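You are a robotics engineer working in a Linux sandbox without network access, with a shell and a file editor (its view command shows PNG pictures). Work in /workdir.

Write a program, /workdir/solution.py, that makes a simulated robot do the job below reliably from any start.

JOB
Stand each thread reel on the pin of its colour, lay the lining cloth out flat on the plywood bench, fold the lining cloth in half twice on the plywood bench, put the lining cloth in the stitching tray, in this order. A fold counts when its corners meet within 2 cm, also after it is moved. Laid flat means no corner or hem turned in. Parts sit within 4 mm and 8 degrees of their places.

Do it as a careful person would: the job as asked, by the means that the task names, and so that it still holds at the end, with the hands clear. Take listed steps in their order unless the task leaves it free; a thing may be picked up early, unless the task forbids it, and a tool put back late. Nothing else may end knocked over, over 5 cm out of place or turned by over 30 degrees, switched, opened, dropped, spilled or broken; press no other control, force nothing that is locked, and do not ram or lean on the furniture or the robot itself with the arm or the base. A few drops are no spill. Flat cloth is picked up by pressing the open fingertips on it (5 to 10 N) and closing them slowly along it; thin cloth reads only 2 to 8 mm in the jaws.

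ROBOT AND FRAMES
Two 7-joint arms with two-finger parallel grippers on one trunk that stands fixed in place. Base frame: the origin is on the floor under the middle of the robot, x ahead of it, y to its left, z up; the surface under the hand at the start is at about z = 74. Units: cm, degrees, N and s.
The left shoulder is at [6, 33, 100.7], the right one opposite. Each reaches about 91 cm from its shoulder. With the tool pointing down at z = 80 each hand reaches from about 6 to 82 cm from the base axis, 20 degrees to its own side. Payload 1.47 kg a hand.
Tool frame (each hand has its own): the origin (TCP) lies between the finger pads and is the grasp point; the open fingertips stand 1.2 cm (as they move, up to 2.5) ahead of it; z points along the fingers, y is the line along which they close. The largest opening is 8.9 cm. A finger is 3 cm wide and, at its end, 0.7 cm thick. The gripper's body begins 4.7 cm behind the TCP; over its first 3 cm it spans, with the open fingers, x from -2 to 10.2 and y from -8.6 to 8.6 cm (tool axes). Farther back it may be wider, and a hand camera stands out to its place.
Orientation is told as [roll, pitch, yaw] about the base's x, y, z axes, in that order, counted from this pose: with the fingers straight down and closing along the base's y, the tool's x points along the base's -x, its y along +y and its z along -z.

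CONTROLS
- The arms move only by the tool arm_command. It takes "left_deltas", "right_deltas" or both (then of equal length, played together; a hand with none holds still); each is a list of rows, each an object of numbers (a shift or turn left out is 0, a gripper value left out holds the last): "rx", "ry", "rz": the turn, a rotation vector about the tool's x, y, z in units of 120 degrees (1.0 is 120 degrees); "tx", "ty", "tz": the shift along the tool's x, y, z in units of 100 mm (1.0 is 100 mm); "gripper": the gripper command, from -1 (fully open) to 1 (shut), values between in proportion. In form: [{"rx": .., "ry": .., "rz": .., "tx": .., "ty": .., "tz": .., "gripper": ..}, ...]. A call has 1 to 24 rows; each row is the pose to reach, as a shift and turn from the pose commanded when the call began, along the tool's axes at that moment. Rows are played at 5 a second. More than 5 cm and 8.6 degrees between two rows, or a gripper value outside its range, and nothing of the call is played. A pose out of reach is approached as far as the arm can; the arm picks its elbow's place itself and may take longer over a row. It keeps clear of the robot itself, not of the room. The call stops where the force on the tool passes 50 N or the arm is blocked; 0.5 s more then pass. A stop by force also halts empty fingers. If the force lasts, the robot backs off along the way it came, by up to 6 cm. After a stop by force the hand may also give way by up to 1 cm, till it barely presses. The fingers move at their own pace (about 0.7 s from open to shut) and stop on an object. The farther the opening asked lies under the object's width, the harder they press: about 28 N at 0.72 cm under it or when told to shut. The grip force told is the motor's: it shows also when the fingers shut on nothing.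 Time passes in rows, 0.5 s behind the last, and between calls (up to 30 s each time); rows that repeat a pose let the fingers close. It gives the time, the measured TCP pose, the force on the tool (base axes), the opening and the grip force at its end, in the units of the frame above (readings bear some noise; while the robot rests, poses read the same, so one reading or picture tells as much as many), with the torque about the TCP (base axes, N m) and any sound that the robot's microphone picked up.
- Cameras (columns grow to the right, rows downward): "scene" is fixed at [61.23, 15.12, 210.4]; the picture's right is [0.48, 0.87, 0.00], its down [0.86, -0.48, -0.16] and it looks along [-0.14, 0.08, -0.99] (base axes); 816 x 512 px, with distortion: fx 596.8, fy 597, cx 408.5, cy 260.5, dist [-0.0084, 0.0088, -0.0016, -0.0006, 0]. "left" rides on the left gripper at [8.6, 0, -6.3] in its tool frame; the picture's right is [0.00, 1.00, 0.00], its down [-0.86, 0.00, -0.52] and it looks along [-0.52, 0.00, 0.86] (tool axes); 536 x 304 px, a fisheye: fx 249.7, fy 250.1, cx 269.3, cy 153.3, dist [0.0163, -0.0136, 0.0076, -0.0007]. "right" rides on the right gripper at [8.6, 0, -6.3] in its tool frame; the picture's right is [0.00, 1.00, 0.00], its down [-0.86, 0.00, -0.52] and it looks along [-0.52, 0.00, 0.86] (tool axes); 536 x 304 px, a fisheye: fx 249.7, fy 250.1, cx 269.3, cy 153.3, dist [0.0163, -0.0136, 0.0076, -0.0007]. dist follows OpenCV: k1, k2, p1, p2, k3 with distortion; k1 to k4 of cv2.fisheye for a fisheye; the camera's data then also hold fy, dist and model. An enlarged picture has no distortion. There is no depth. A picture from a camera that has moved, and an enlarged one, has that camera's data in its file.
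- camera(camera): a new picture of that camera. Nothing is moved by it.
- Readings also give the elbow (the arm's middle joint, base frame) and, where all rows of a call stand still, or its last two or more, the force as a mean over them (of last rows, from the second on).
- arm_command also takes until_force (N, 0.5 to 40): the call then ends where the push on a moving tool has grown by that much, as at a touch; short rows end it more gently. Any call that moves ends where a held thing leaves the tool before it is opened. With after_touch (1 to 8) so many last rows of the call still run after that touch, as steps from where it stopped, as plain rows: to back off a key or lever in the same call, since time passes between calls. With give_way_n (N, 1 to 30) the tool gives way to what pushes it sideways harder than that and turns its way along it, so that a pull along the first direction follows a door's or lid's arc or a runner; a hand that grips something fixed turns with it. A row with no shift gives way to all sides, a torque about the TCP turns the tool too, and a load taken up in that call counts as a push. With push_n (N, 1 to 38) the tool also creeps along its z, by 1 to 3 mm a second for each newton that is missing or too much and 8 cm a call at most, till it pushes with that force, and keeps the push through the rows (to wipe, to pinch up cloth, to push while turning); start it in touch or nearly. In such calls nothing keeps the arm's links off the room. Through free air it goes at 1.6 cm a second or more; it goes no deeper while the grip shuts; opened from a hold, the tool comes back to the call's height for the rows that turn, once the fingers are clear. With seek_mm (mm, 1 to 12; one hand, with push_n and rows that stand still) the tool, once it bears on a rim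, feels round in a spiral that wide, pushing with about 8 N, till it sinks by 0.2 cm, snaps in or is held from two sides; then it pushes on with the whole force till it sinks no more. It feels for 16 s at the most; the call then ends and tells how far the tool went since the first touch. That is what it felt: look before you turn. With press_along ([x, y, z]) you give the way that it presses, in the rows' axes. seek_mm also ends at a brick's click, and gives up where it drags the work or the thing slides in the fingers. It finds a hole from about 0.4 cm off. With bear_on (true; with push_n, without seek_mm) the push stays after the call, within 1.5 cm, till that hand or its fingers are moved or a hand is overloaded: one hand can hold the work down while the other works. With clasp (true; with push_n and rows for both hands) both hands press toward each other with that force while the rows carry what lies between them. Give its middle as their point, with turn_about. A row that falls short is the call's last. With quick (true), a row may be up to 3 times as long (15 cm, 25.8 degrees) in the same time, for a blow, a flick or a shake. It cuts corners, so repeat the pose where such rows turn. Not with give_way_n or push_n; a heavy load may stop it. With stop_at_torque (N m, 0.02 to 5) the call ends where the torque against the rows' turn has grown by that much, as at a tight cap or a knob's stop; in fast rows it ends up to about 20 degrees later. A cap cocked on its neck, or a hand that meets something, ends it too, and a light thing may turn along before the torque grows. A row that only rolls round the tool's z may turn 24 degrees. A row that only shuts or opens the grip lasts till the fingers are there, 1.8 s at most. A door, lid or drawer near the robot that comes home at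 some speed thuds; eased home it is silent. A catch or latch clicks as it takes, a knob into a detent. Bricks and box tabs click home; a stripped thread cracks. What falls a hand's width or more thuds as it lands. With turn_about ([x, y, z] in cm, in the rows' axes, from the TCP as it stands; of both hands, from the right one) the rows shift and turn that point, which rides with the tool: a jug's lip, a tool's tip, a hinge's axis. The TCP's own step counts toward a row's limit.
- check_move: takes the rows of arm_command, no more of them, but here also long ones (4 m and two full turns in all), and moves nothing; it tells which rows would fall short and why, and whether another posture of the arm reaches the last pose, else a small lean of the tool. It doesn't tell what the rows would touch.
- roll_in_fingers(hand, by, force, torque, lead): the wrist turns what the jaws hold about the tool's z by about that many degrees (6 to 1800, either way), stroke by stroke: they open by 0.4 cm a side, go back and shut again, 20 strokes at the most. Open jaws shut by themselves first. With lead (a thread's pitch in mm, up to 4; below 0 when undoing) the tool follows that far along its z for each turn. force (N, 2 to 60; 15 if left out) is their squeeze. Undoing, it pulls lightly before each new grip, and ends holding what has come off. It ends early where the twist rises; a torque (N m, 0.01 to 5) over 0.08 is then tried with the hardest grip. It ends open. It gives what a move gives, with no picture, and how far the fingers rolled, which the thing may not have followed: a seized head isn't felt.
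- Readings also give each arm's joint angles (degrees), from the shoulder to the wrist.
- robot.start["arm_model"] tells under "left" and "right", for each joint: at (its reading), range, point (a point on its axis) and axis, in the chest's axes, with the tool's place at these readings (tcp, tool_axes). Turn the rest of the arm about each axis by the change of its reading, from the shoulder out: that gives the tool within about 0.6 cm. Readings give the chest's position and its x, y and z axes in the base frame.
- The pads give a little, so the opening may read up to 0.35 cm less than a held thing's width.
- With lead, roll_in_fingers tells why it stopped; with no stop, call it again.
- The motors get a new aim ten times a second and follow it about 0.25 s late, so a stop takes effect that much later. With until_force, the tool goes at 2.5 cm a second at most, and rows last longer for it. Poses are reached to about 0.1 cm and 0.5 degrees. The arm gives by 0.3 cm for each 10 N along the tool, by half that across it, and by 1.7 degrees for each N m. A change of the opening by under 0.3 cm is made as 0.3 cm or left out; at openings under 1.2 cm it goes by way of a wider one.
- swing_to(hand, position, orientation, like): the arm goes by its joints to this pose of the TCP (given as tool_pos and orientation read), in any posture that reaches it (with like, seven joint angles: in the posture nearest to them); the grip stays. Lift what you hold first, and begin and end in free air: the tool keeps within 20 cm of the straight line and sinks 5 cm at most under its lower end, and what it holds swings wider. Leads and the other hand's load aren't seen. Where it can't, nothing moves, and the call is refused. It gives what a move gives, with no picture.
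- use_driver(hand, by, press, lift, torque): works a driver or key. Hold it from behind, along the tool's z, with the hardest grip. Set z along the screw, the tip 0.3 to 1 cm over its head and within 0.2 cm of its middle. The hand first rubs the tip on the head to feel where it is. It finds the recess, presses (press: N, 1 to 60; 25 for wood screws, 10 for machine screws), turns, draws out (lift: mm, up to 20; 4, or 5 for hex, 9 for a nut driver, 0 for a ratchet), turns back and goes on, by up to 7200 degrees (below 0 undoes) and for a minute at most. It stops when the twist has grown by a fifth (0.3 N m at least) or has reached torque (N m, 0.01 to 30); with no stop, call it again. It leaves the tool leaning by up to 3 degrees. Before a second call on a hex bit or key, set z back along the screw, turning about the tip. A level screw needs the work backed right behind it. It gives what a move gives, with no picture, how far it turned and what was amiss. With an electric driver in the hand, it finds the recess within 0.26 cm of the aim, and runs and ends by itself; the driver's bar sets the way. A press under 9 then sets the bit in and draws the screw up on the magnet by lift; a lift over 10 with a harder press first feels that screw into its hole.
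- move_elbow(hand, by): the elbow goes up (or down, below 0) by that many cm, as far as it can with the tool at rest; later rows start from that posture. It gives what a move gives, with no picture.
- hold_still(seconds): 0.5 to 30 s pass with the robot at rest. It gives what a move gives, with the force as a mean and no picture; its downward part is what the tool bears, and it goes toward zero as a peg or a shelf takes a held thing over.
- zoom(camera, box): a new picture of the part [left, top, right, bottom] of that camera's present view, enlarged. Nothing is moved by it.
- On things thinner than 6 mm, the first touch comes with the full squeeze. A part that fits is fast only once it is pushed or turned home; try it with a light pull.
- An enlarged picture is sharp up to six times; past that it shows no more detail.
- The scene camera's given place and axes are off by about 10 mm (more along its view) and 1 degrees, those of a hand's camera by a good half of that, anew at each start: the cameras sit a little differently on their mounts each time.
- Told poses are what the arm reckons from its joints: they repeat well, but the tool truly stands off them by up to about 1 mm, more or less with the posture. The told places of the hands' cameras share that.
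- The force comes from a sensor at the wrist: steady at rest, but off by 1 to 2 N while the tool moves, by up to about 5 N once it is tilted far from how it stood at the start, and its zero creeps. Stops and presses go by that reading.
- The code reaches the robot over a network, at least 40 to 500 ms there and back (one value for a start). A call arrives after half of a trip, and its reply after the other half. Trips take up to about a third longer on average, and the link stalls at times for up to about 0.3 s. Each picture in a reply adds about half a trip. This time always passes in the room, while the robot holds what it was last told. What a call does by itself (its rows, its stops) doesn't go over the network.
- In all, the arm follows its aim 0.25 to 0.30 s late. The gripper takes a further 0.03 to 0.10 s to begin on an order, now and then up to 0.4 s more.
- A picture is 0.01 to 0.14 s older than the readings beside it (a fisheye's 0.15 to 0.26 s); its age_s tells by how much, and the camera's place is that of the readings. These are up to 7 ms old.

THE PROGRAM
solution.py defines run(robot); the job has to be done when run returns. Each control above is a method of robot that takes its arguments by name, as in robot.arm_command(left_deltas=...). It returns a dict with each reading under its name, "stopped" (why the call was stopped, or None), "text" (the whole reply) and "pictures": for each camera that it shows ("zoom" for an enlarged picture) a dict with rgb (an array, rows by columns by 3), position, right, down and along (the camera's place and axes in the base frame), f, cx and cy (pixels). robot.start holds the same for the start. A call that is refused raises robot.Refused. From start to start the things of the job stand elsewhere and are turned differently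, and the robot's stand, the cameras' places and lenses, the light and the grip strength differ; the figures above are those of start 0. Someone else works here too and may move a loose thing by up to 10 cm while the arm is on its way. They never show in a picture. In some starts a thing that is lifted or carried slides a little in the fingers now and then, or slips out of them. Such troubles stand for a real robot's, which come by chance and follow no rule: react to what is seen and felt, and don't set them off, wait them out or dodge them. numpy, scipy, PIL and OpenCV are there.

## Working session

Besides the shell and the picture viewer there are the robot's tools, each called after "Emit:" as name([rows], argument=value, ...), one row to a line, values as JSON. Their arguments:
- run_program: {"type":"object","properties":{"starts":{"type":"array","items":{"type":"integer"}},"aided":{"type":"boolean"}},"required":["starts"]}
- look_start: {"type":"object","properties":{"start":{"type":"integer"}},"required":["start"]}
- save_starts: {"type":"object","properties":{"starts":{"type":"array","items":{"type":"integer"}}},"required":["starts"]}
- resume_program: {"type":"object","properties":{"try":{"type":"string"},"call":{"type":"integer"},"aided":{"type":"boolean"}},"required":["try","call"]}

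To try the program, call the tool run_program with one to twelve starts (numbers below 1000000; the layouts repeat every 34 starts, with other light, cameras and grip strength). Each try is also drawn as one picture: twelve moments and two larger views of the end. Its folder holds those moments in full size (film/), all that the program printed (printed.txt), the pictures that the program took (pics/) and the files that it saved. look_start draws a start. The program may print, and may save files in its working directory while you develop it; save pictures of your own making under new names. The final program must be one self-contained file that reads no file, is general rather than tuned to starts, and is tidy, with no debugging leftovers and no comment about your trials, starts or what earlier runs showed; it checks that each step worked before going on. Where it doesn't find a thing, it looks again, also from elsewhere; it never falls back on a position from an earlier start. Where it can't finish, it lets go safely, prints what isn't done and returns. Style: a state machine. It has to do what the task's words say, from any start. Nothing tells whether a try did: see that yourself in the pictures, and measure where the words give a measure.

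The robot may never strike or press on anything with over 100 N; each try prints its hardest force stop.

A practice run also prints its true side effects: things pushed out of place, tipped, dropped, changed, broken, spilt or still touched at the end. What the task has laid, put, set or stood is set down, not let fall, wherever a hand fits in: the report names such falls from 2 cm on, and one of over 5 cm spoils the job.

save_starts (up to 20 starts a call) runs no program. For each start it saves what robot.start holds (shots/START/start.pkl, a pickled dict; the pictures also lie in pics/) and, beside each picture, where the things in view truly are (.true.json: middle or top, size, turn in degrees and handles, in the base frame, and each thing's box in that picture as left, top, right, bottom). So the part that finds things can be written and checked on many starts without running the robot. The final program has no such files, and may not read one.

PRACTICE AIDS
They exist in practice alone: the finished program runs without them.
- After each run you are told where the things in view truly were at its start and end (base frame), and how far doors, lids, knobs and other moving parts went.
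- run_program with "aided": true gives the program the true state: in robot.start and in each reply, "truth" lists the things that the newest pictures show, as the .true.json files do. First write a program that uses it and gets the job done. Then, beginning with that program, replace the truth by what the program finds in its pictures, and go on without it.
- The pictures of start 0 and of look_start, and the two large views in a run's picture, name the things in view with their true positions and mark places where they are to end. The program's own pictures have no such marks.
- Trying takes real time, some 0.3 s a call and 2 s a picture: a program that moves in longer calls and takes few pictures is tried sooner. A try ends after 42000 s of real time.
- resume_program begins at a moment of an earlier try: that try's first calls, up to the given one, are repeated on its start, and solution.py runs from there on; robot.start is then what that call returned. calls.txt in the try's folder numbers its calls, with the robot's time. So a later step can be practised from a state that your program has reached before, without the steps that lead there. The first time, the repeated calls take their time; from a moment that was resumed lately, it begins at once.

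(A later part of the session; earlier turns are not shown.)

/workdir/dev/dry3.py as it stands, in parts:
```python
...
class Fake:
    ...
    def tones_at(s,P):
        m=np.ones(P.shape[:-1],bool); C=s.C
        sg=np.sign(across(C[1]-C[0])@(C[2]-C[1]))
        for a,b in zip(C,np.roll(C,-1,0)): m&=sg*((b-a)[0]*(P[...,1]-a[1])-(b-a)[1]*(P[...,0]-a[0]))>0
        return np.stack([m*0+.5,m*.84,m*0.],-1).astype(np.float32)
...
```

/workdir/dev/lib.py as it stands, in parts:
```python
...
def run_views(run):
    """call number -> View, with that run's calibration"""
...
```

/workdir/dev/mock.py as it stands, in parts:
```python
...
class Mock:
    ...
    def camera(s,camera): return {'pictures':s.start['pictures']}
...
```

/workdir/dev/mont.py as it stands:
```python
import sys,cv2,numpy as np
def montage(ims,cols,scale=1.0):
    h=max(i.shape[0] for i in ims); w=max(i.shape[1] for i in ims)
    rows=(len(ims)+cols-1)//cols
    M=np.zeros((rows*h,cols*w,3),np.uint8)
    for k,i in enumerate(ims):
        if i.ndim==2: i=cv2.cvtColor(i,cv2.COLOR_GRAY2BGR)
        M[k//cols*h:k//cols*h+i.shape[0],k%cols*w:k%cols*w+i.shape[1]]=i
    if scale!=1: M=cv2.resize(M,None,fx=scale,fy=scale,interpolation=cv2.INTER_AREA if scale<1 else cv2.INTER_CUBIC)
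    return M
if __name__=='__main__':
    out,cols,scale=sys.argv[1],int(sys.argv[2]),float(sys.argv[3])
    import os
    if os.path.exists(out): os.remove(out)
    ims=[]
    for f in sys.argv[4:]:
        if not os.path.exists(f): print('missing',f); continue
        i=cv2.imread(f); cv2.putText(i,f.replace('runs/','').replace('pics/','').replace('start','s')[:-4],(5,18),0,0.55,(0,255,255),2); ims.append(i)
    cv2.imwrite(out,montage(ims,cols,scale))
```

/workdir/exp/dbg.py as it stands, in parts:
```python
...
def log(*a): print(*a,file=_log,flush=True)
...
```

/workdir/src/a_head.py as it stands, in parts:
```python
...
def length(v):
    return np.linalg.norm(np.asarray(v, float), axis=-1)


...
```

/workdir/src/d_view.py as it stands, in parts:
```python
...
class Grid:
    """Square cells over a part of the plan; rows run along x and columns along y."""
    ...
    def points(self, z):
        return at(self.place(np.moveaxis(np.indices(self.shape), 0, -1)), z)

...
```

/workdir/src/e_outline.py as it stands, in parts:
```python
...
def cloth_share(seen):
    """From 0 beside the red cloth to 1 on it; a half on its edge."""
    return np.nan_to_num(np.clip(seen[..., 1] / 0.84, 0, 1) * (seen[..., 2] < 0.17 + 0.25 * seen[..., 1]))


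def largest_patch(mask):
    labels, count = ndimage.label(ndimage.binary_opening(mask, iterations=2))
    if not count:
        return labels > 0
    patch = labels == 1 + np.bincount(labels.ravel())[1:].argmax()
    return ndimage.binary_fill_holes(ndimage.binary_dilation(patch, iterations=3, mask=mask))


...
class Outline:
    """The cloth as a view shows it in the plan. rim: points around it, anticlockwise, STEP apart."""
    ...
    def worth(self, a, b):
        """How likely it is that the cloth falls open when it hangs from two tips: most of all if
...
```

```bash
cd /workdir/dev && cat why.py mockd.py dry3.py 2>/dev/null | cut -c1-260; cat ../src/e_find.py | sed -n 1,40p
```

```text
from dry3 import *
def explain(j):
    """makes cloth_routes tell why it fails"""
    body=j.body; cr=j.cloth_routes
    def routes(options,**how):
        R=cr(options,**how); s=[]
        if not all(options.values()): print('    no grip',[h for h,o in options.items() if not o]); return R
        counts=G['leg_counts'](itertools.chain(*options.values())); ends=np.cumsum([0,*counts]); ok={}
        for h,o in options.items():
            arm=body.arm[h]; first,reached=arm.solve([x[1][0] for x in o]*3,np.repeat(G['SWIVELS'],len(o))); oo=list(itertools.compress(o*3,reached))
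            post,_=arm.follow(first[reached],[G['between'](x[1],counts) for x in oo])
            pos=np.array([[p.pos for p in [x[1][0]]+G['between'](x[1],counts)] for x in oo])
            tcp=arm.tool(*arm.links(post.reshape(-1,7)))[0].reshape(pos.shape)
            good=(length(tcp-pos)<.3); rng=arm.in_range(post); room=body.room(h,post,5.5,j.place.blocks())
            def far(m): return np.where(m.all(1),ends[-1]+1,np.argmin(m,1))
            f=np.minimum(np.minimum(far(good),far(rng)),far(room>0)); b=f.argmax(); ok[h]=post[f>ends[-1]]
            if f[b]>ends[-1]: s.append(f'{h} ok {len(ok[h])}')
            else: i=f[b]; s.append(f'{h} fails leg {np.searchsorted(ends,i)} at {pos[b,i].round()} reach {good[b,i]:d} range {rng[b,i]:d} {post[b,i].round()} room {room[b,i]:.1f}')
        if not R and all(len(v) for v in ok.values()) and len(ok)==2:
            A=[G['apart'](body.arm['left'].balls(a,5.5),body.arm['right'].balls(b,5.5)) for a in ok['left'][:25] for b in ok['right'][:25]]
            a=max(A,key=min); s.append(f'apart {a.min():.1f} leg {np.searchsorted(ends,a.argmin())}')
        print('   ',*s,'FOUND' if R else '',sep=' | '); return R
    j.cloth_routes=routes
from diag import *
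from tips import draw
ims=[]
for n in map(int,sys.argv[1:]):
    m,j,p=setup(n); o=f'{n}:'; t0=time.process_time()
    for h in HANDS: p.park(h)
    v=p.look('scene'); lane=Grid(p.corner+[2,20],p.corner+[50,97],1.5).points(74.); o+=f" park{j.body.pose('left').pos.round()} hid{v.hidden(lane).sum()}"
    def d(routes): return ' '.join(f"{r.hand[0]}{r.note[0].corner.round().astype(int)}h{r.note[1].heading:.0f}t{length(r.note[1].lean):.0f}s{r.note[0].skew:.0f}" for r in routes)
    j.cloth=Outline(v,*p.bounds)
    for k,ways in enumerate(j.lift_choices()):
        pl=list(filter(None,map(j.lift_routes,ways)))
        if pl: break
    if pl:
        routes=min(pl,key=total_price); o+=f' lift#{k} '+d(routes)+f' cpu {time.process_time()-t0:.0f}'
        for r in routes: m.set(r.hand,r.postures[-1]); j.body.readings.update(m.r)
        j.holding=[r.hand for r in routes]
        for w in(33,40):
            for k,f in enumerate(j.places_to_lay(min(w+4,43))):
                rs=j.lay_routes(f,w)
                if rs: o+=f' lay#{k} x{rs[0].keys[1].tips[0]-rs[0].keys[3].tips[0]:.0f}'; break
            else: o+=' NOLAY'
    else: o+=' NOLIFT'
    f=j.places_to_lay(37.1)[0]; c=f.place([[0,0],[21.5,0],[21.5,18.55],[0,18.55]]); j.fold_way=f.axes[1]
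    r=j.carry_route(c); o+=' carry '+(d([r])+f' {r.price:.0f} lean{np.round(r.keys[-1].lean)} sw{r.keys[-1].heading-r.keys[0].heading:.0f}' if r else 'NONE')
    print(o,f'cpu {time.process_time()-t0:.0f}',flush=True)
from dry import *
import types
G['LIMIT'][:]=[1e9,1e9]
class Fake:
    def __init__(s,C): s.C=np.array(C,np.float32)
    def tones_at(s,P):
        m=np.ones(P.shape[:-1],bool); C=s.C
        sg=np.sign(across(C[1]-C[0])@(C[2]-C[1]))
        for a,b in zip(C,np.roll(C,-1,0)): m&=sg*((b-a)[0]*(P[...,1]-a[1])-(b-a)[1]*(P[...,0]-a[0]))>0
        return np.stack([m*0+.5,m*.84,m*0.],-1).astype(np.float32)
def outline(C): return G['Outline'](Fake(C),C.min(0)-4,C.max(0)+4)
def stretchy(j):
    at_=j.body.attempt
    def att(*legs,**o):
        if o.get('until_force')==2.5: legs=[{h:j.body.pose(h).shifted([0,SIDE[h]*.5]) for h in HANDS}]
        return at_(*legs,**o)
    j.body.attempt=att
def park(p):
    for h in HANDS: p.park(h)
def blunt(C,ks):
    D=[]
    for k in range(4): D+=[C[k]+5*unit(C[k-1]-C[k]),C[k]+5*unit(C[k-3]-C[k])] if k in ks else [C[k]]
    return np.array(D)
if __name__=='__main__':
  for n in map(int,sys.argv[1:]):
    m,j,p,C=dry_job(n,.4); C=C[:,:2]; out=[n]; t0=time.process_time(); stretchy(j)
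    try:
        for ks,ridge in (((0,1),True),((2,3),True),((2,3),False)) if os.environ.get('LIFT','1')=='1' else ():
            G['P']['ridge']=ridge; j.cloth=outline(blunt(C,ks))
            park(p); j.lift_cloth(); out.append('lift '+' '.join(f'{g[0].spot.round()}' for g in j.holding.values())+f' {"R" if j.pleated else "E"} away{j.away:d}'); j.lay_cloth(); out[-1]+=f' w{j.way_laid[1]:.0f} away{j.way_laid[2]:d} d{j.way_laid[3]}'
        j.cloth=outline(C); j.folds=0; j.closed=[]
        for f in (0,1):
            park(p); m.held=(.2,.4)[f]; t1=time.process_time()
            pr,R,cl=j.plan_fold(j.cloth.corners,f); t1=time.process_time()-t1
            if not R: out.append('NOFOLD'); break
            j.plan_fold=lambda *a:(pr,R,cl); j.fold_cloth(); del j.plan_fold
            o=G['P']['opening'][f]/2
            a,b=[r.keys[-3].tips[:2] for r in R]; half=length(a-b)/2+G['P']['inset'][f]; hang=R[0].keys[2].tips[2]-76.5
            C=Frame((a+b)/2,bearing(-cl[-1])).place([(-o,-half),(hang,-half),(hang,half),(-o,half)])
            out.append(f'f{f} {pr:.0f} in{bearing(R[0].note[0].sweep):.0f} way{bearing(-cl[-1]):.0f} {2*half:.0f}x{hang+o:.0f} {t1:.0f}s')
            j.cloth=outline(C); j.folds=f+1
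        else:
            park(p)
            pr,R=j.plan_carry(j.cloth.corners,j.closed); out.append(f'carry {pr:.0f} {[(r.hand[0],round(length(r.keys[-3].lean))) for r in R]}'); j.carry_cloth()
    except G['Setback'] as e: out.append(repr(e))
    print(*out,f'{time.process_time()-t0:.0f}s',sep=' | ',flush=True)


# ---------------------------------------------------------------- finding things

# Tones counted from the bench's, and how far they stray.
TONES = {
    "wood": ((-0.05, 0.0, 0.0), (0.35, 0.04, 0.05)),
    "flange": ((0.15, -0.17, 0.26), (0.45, 0.08, 0.075)),
    "pink": ((-0.4, 0.7, 0.55), (0.45, 0.15, 0.13)),
    "black": ((-1.25, -0.08, 0.2), (0.35, 0.1, 0.13)),
    "white": ((0.0, -0.08, 0.19), (0.4, 0.045, 0.055)),
    "blue": ((-0.7, -0.45, 0.62), (0.45, 0.17, 0.17)),
    "yellow": ((-0.4, 0.09, -0.85), (0.45, 0.1, 0.22)),
}
SHADE = np.array([-0.37, 0.05, -0.09])  # how the tone of an upright face differs from that of a level one


def likeness(seen, name):
    """From 1 where a tone is the named one to 0 where it is far from it or unseen."""
    tone, spread = np.array(TONES[name], np.float32)
    return np.nan_to_num(1 / (1 + (np.square((seen - tone) / spread).sum(-1) / 5) ** 3))


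@dataclass(frozen=True)
class Frame:
    """A place and a turn in the plan."""
    centre: np.ndarray
    yaw: float

    @property
    def axes(self):
        return np.array([way(self.yaw), across(way(self.yaw))])

    def place(self, local):
        return self.centre + np.asarray(local, float) @ self.axes

    def local(self, xy):
        return (np.asarray(xy, float)[..., :2] - self.centre) @ self.axes.T
```

```bash
cd /workdir/dev && cat > outl.py <<'EOF'
"""outlines of a run's looks"""
from lib import *
def looks(run):
    d=f'/workdir/runs/{run}'; V=None
    for l in open(d+'/log.txt'):
        m=re.match(r'  LOOK #(\d+) area (\d+).*uneven ([\d.]+) folds (\w+)',l)
        if not m: continue
        V=V or run_views(run); n=max(k for k in V.ns if k<=int(m.group(1)) and V.J[k]['control']=='zoom')
        def get(n=n):
            v=V[n]
            if V.cal: v.camera.wood=np.array(V.cal['cams']['scene'][1],np.float32)
            g=Grid((15,-70),(105,70),.5); P=g.points(74.2); P=P[largest_patch(cloth_share(v.tones_at(P))>.5)][:,:2]
            return Outline(v,P.min(0)-4,P.max(0)+4),v
        T=[t for t in V.J[n].get('truth',[]) if t['name']=='lining cloth']
        yield dict(n=n,area=int(m.group(2)),u=float(m.group(3)),f=m.group(4),get=get,C=np.array(T[0]['own_corners']) if T else None,open=T[0]['lies_open'] if T else None)
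def runs(N): return [d.split('/')[-1] for d in sorted(glob.glob(f'/workdir/runs/{N}_start*'),key=lambda d:int(d.split('start')[-1]))]
EOF
cat > /tmp/t1.py <<'EOF'
import sys; sys.path.insert(0,'/workdir/dev')
from outl import *
for r in runs('016'):
    for k,L in enumerate(looks(r)):
        if L['area']<1000 or k>3: continue
        o,v=L['get']()
        P=sorted(itertools.combinations(o.tips,2),key=lambda p:-o.worth(*p))[:3]
        print(r[9:],L['n'],L['area'],L['open'],' | '.join(f"w{o.worth(a,b):.1f} d{length(a.corner-b.corner):.1f} q{a.quality:.2f},{b.quality:.2f} e{length(L['C'][:,:2]-a.corner).min():.1f},{length(L['C'][:,:2]-b.corner).min():.1f}" for a,b in P))
EOF
python /tmp/t1.py
```

```text
1 58 1074 0.67 w2.0 d40.2 q1.00,0.48 e0.2,2.0 | w1.6 d34.9 q0.87,0.48 e0.2,2.0 | w1.1 d45.6 q0.87,1.00 e0.2,0.2
1 75 1039 0.65 w1.1 d46.1 q0.87,1.00 e0.2,0.1 | w1.0 d38.8 q1.00,0.04 e0.1,0.7 | w0.9 d32.7 q0.87,0.04 e0.2,0.7
2 61 1394 0.86 w1.9 d41.2 q1.00,0.33 e0.1,1.6 | w1.8 d42.6 q1.00,0.28 e0.1,1.8 | w1.1 d38.0 q0.16,1.00 e9.2,0.1
2 79 1356 0.84 w2.4 d35.6 q1.00,0.41 e0.1,1.8 | w1.5 d32.3 q0.98,0.41 e3.0,1.8 | w1.4 d32.9 q0.98,0.17 e3.0,9.3
2 95 1494 0.92 w4.2 d37.4 q1.00,1.00 e0.1,0.1 | w2.9 d42.5 q0.70,1.00 e0.9,0.1 | w2.0 d43.4 q0.31,1.00 e2.0,0.1
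3 72 1119 0.7 w3.0 d36.4 q0.57,1.00 e0.6,0.3 | w1.7 d35.8 q1.00,0.15 e0.3,0.9 | w0.6 d42.8 q0.27,1.00 e17.2,0.3
3 90 1084 0.67 w2.9 d36.3 q0.57,0.99 e0.5,0.2 | w1.7 d33.7 q0.99,0.23 e0.2,3.4 | w0.8 d38.0 q0.29,0.23 e17.2,3.4
4 63 1350 0.83 w2.7 d40.0 q1.00,0.79 e0.0,0.4 | w2.2 d35.3 q0.36,1.00 e0.9,0.0 | w1.0 d39.0 q0.31,0.36 e3.0,0.9
4 81 1503 0.93 w4.2 d37.0 q1.00,1.00 e0.2,0.2 | w2.7 d41.9 q0.59,1.00 e0.4,0.2 | w2.0 d39.7 q1.00,0.45 e0.2,0.3
4 93 1600 0.99 w4.2 d36.8 q0.99,1.00 e0.3,0.2 | w3.7 d43.4 q0.99,1.00 e0.3,0.1 | w2.6 d37.0 q1.00,0.48 e0.1,0.7
8 59 1357 0.84 w3.9 d35.9 q1.00,1.00 e0.2,0.1 | w2.0 d42.2 q0.43,1.00 e1.7,0.2 | w1.1 d35.1 q1.00,0.18 e0.1,1.7
8 79 1532 0.95 w4.2 d37.2 q1.00,0.99 e0.3,0.3 | w3.8 d42.5 q1.00,1.00 e0.3,0.1 | w1.8 d42.4 q0.25,0.99 e4.0,0.3
8 85 1538 0.95 w4.2 d37.1 q1.00,1.00 e0.3,0.2 | w3.8 d42.5 q1.00,1.00 e0.3,0.1 | w3.3 d42.5 q0.86,1.00 e3.8,0.2
9 66 1463 0.91 w4.2 d37.3 q1.00,1.00 e0.4,0.3 | w3.7 d42.5 q1.00,1.00 e0.3,0.4 | w1.6 d42.7 q0.17,1.00 e1.5,0.3
9 84 1474 0.92 w4.2 d36.8 q1.00,1.00 e0.5,0.3 | w3.6 d42.4 q0.96,1.00 e0.4,0.5 | w1.6 d42.7 q0.18,1.00 e0.8,0.3
10 56 1525 0.93 w4.1 d37.0 q0.98,1.00 e0.1,0.1 | w3.8 d42.2 q1.00,1.00 e0.1,1.2 | w1.4 d41.2 q0.08,0.98 e1.6,0.1
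10 68 1557 0.96 w4.2 d37.0 q1.00,1.00 e0.0,0.1 | w3.9 d37.4 q1.00,0.94 e0.1,1.7 | w3.8 d43.7 q1.00,1.00 e0.1,0.0
10 80 1531 0.94 w4.2 d37.0 q1.00,1.00 e0.0,0.1 | w4.1 d37.5 q1.00,1.00 e0.1,3.7 | w3.8 d43.5 q1.00,1.00 e0.1,0.0
13 58 1561 0.98 w4.2 d36.7 q0.99,1.00 e0.2,0.3 | w3.5 d42.5 q1.00,0.92 e0.3,0.6 | w1.3 d43.0 q0.15,0.99 e3.6,0.2
13 76 1575 0.97 w4.2 d36.6 q1.00,1.00 e0.2,0.3 | w4.1 d37.3 q0.99,0.98 e0.3,0.2 | w3.7 d43.2 q0.99,1.00 e0.3,0.2
16 74 1558 0.96 w4.2 d37.5 q1.00,1.00 e0.1,0.1 | w1.6 d40.1 q1.00,0.23 e0.1,2.4 | w1.5 d42.1 q0.12,1.00 e2.1,0.1
16 83 1601 0.99 w4.2 d37.2 q1.00,1.00 e0.0,0.1 | w3.6 d43.2 q0.95,1.00 e0.2,0.0 | w2.3 d37.3 q0.95,0.43 e0.2,2.1
16 89 1594 0.98 w4.2 d37.3 q1.00,1.00 e0.0,0.1 | w3.6 d43.5 q0.95,1.00 e0.3,0.0 | w2.5 d37.4 q0.95,0.48 e0.3,2.0
17 75 1328 0.82 w3.7 d42.9 q1.00,1.00 e0.3,0.1 | w2.5 d35.9 q0.43,1.00 e1.1,0.1 | w1.7 d40.7 q0.43,0.72 e1.1,8.0
17 91 1331 0.83 w2.4 d35.3 q0.48,0.94 e0.5,0.4 | w2.3 d40.4 q0.94,0.60 e0.4,0.3 | w1.5 d39.9 q0.48,0.49 e0.5,0.7
20 62 1558 0.97 w4.1 d36.7 q1.00,0.97 e0.0,0.2 | w3.4 d42.7 q0.97,0.88 e0.2,0.7 | w1.8 d42.9 q0.23,1.00 e0.3,0.0
20 80 1601 0.98 w4.1 d37.8 q0.98,0.99 e0.1,0.3 | w4.1 d36.9 q0.98,0.98 e0.0,0.3 | w3.7 d43.4 q0.98,0.99 e0.3,0.3
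22 46 1428 0.88 w4.2 d36.2 q1.00,1.00 e0.5,0.3 | w3.7 d42.0 q1.00,0.99 e0.3,1.2 | w1.4 d38.7 q0.21,1.00 e4.8,0.5
22 61 1439 0.89 w4.2 d36.3 q1.00,1.00 e0.5,0.4 | w3.6 d41.4 q1.00,1.00 e0.4,1.6 | w1.6 d40.3 q0.24,1.00 e5.5,0.5
22 73 1466 0.91 w4.1 d36.6 q1.00,1.00 e0.5,0.3 | w3.6 d41.5 q1.00,1.00 e0.3,1.9 | w1.7 d41.0 q0.26,1.00 e4.8,0.5
```

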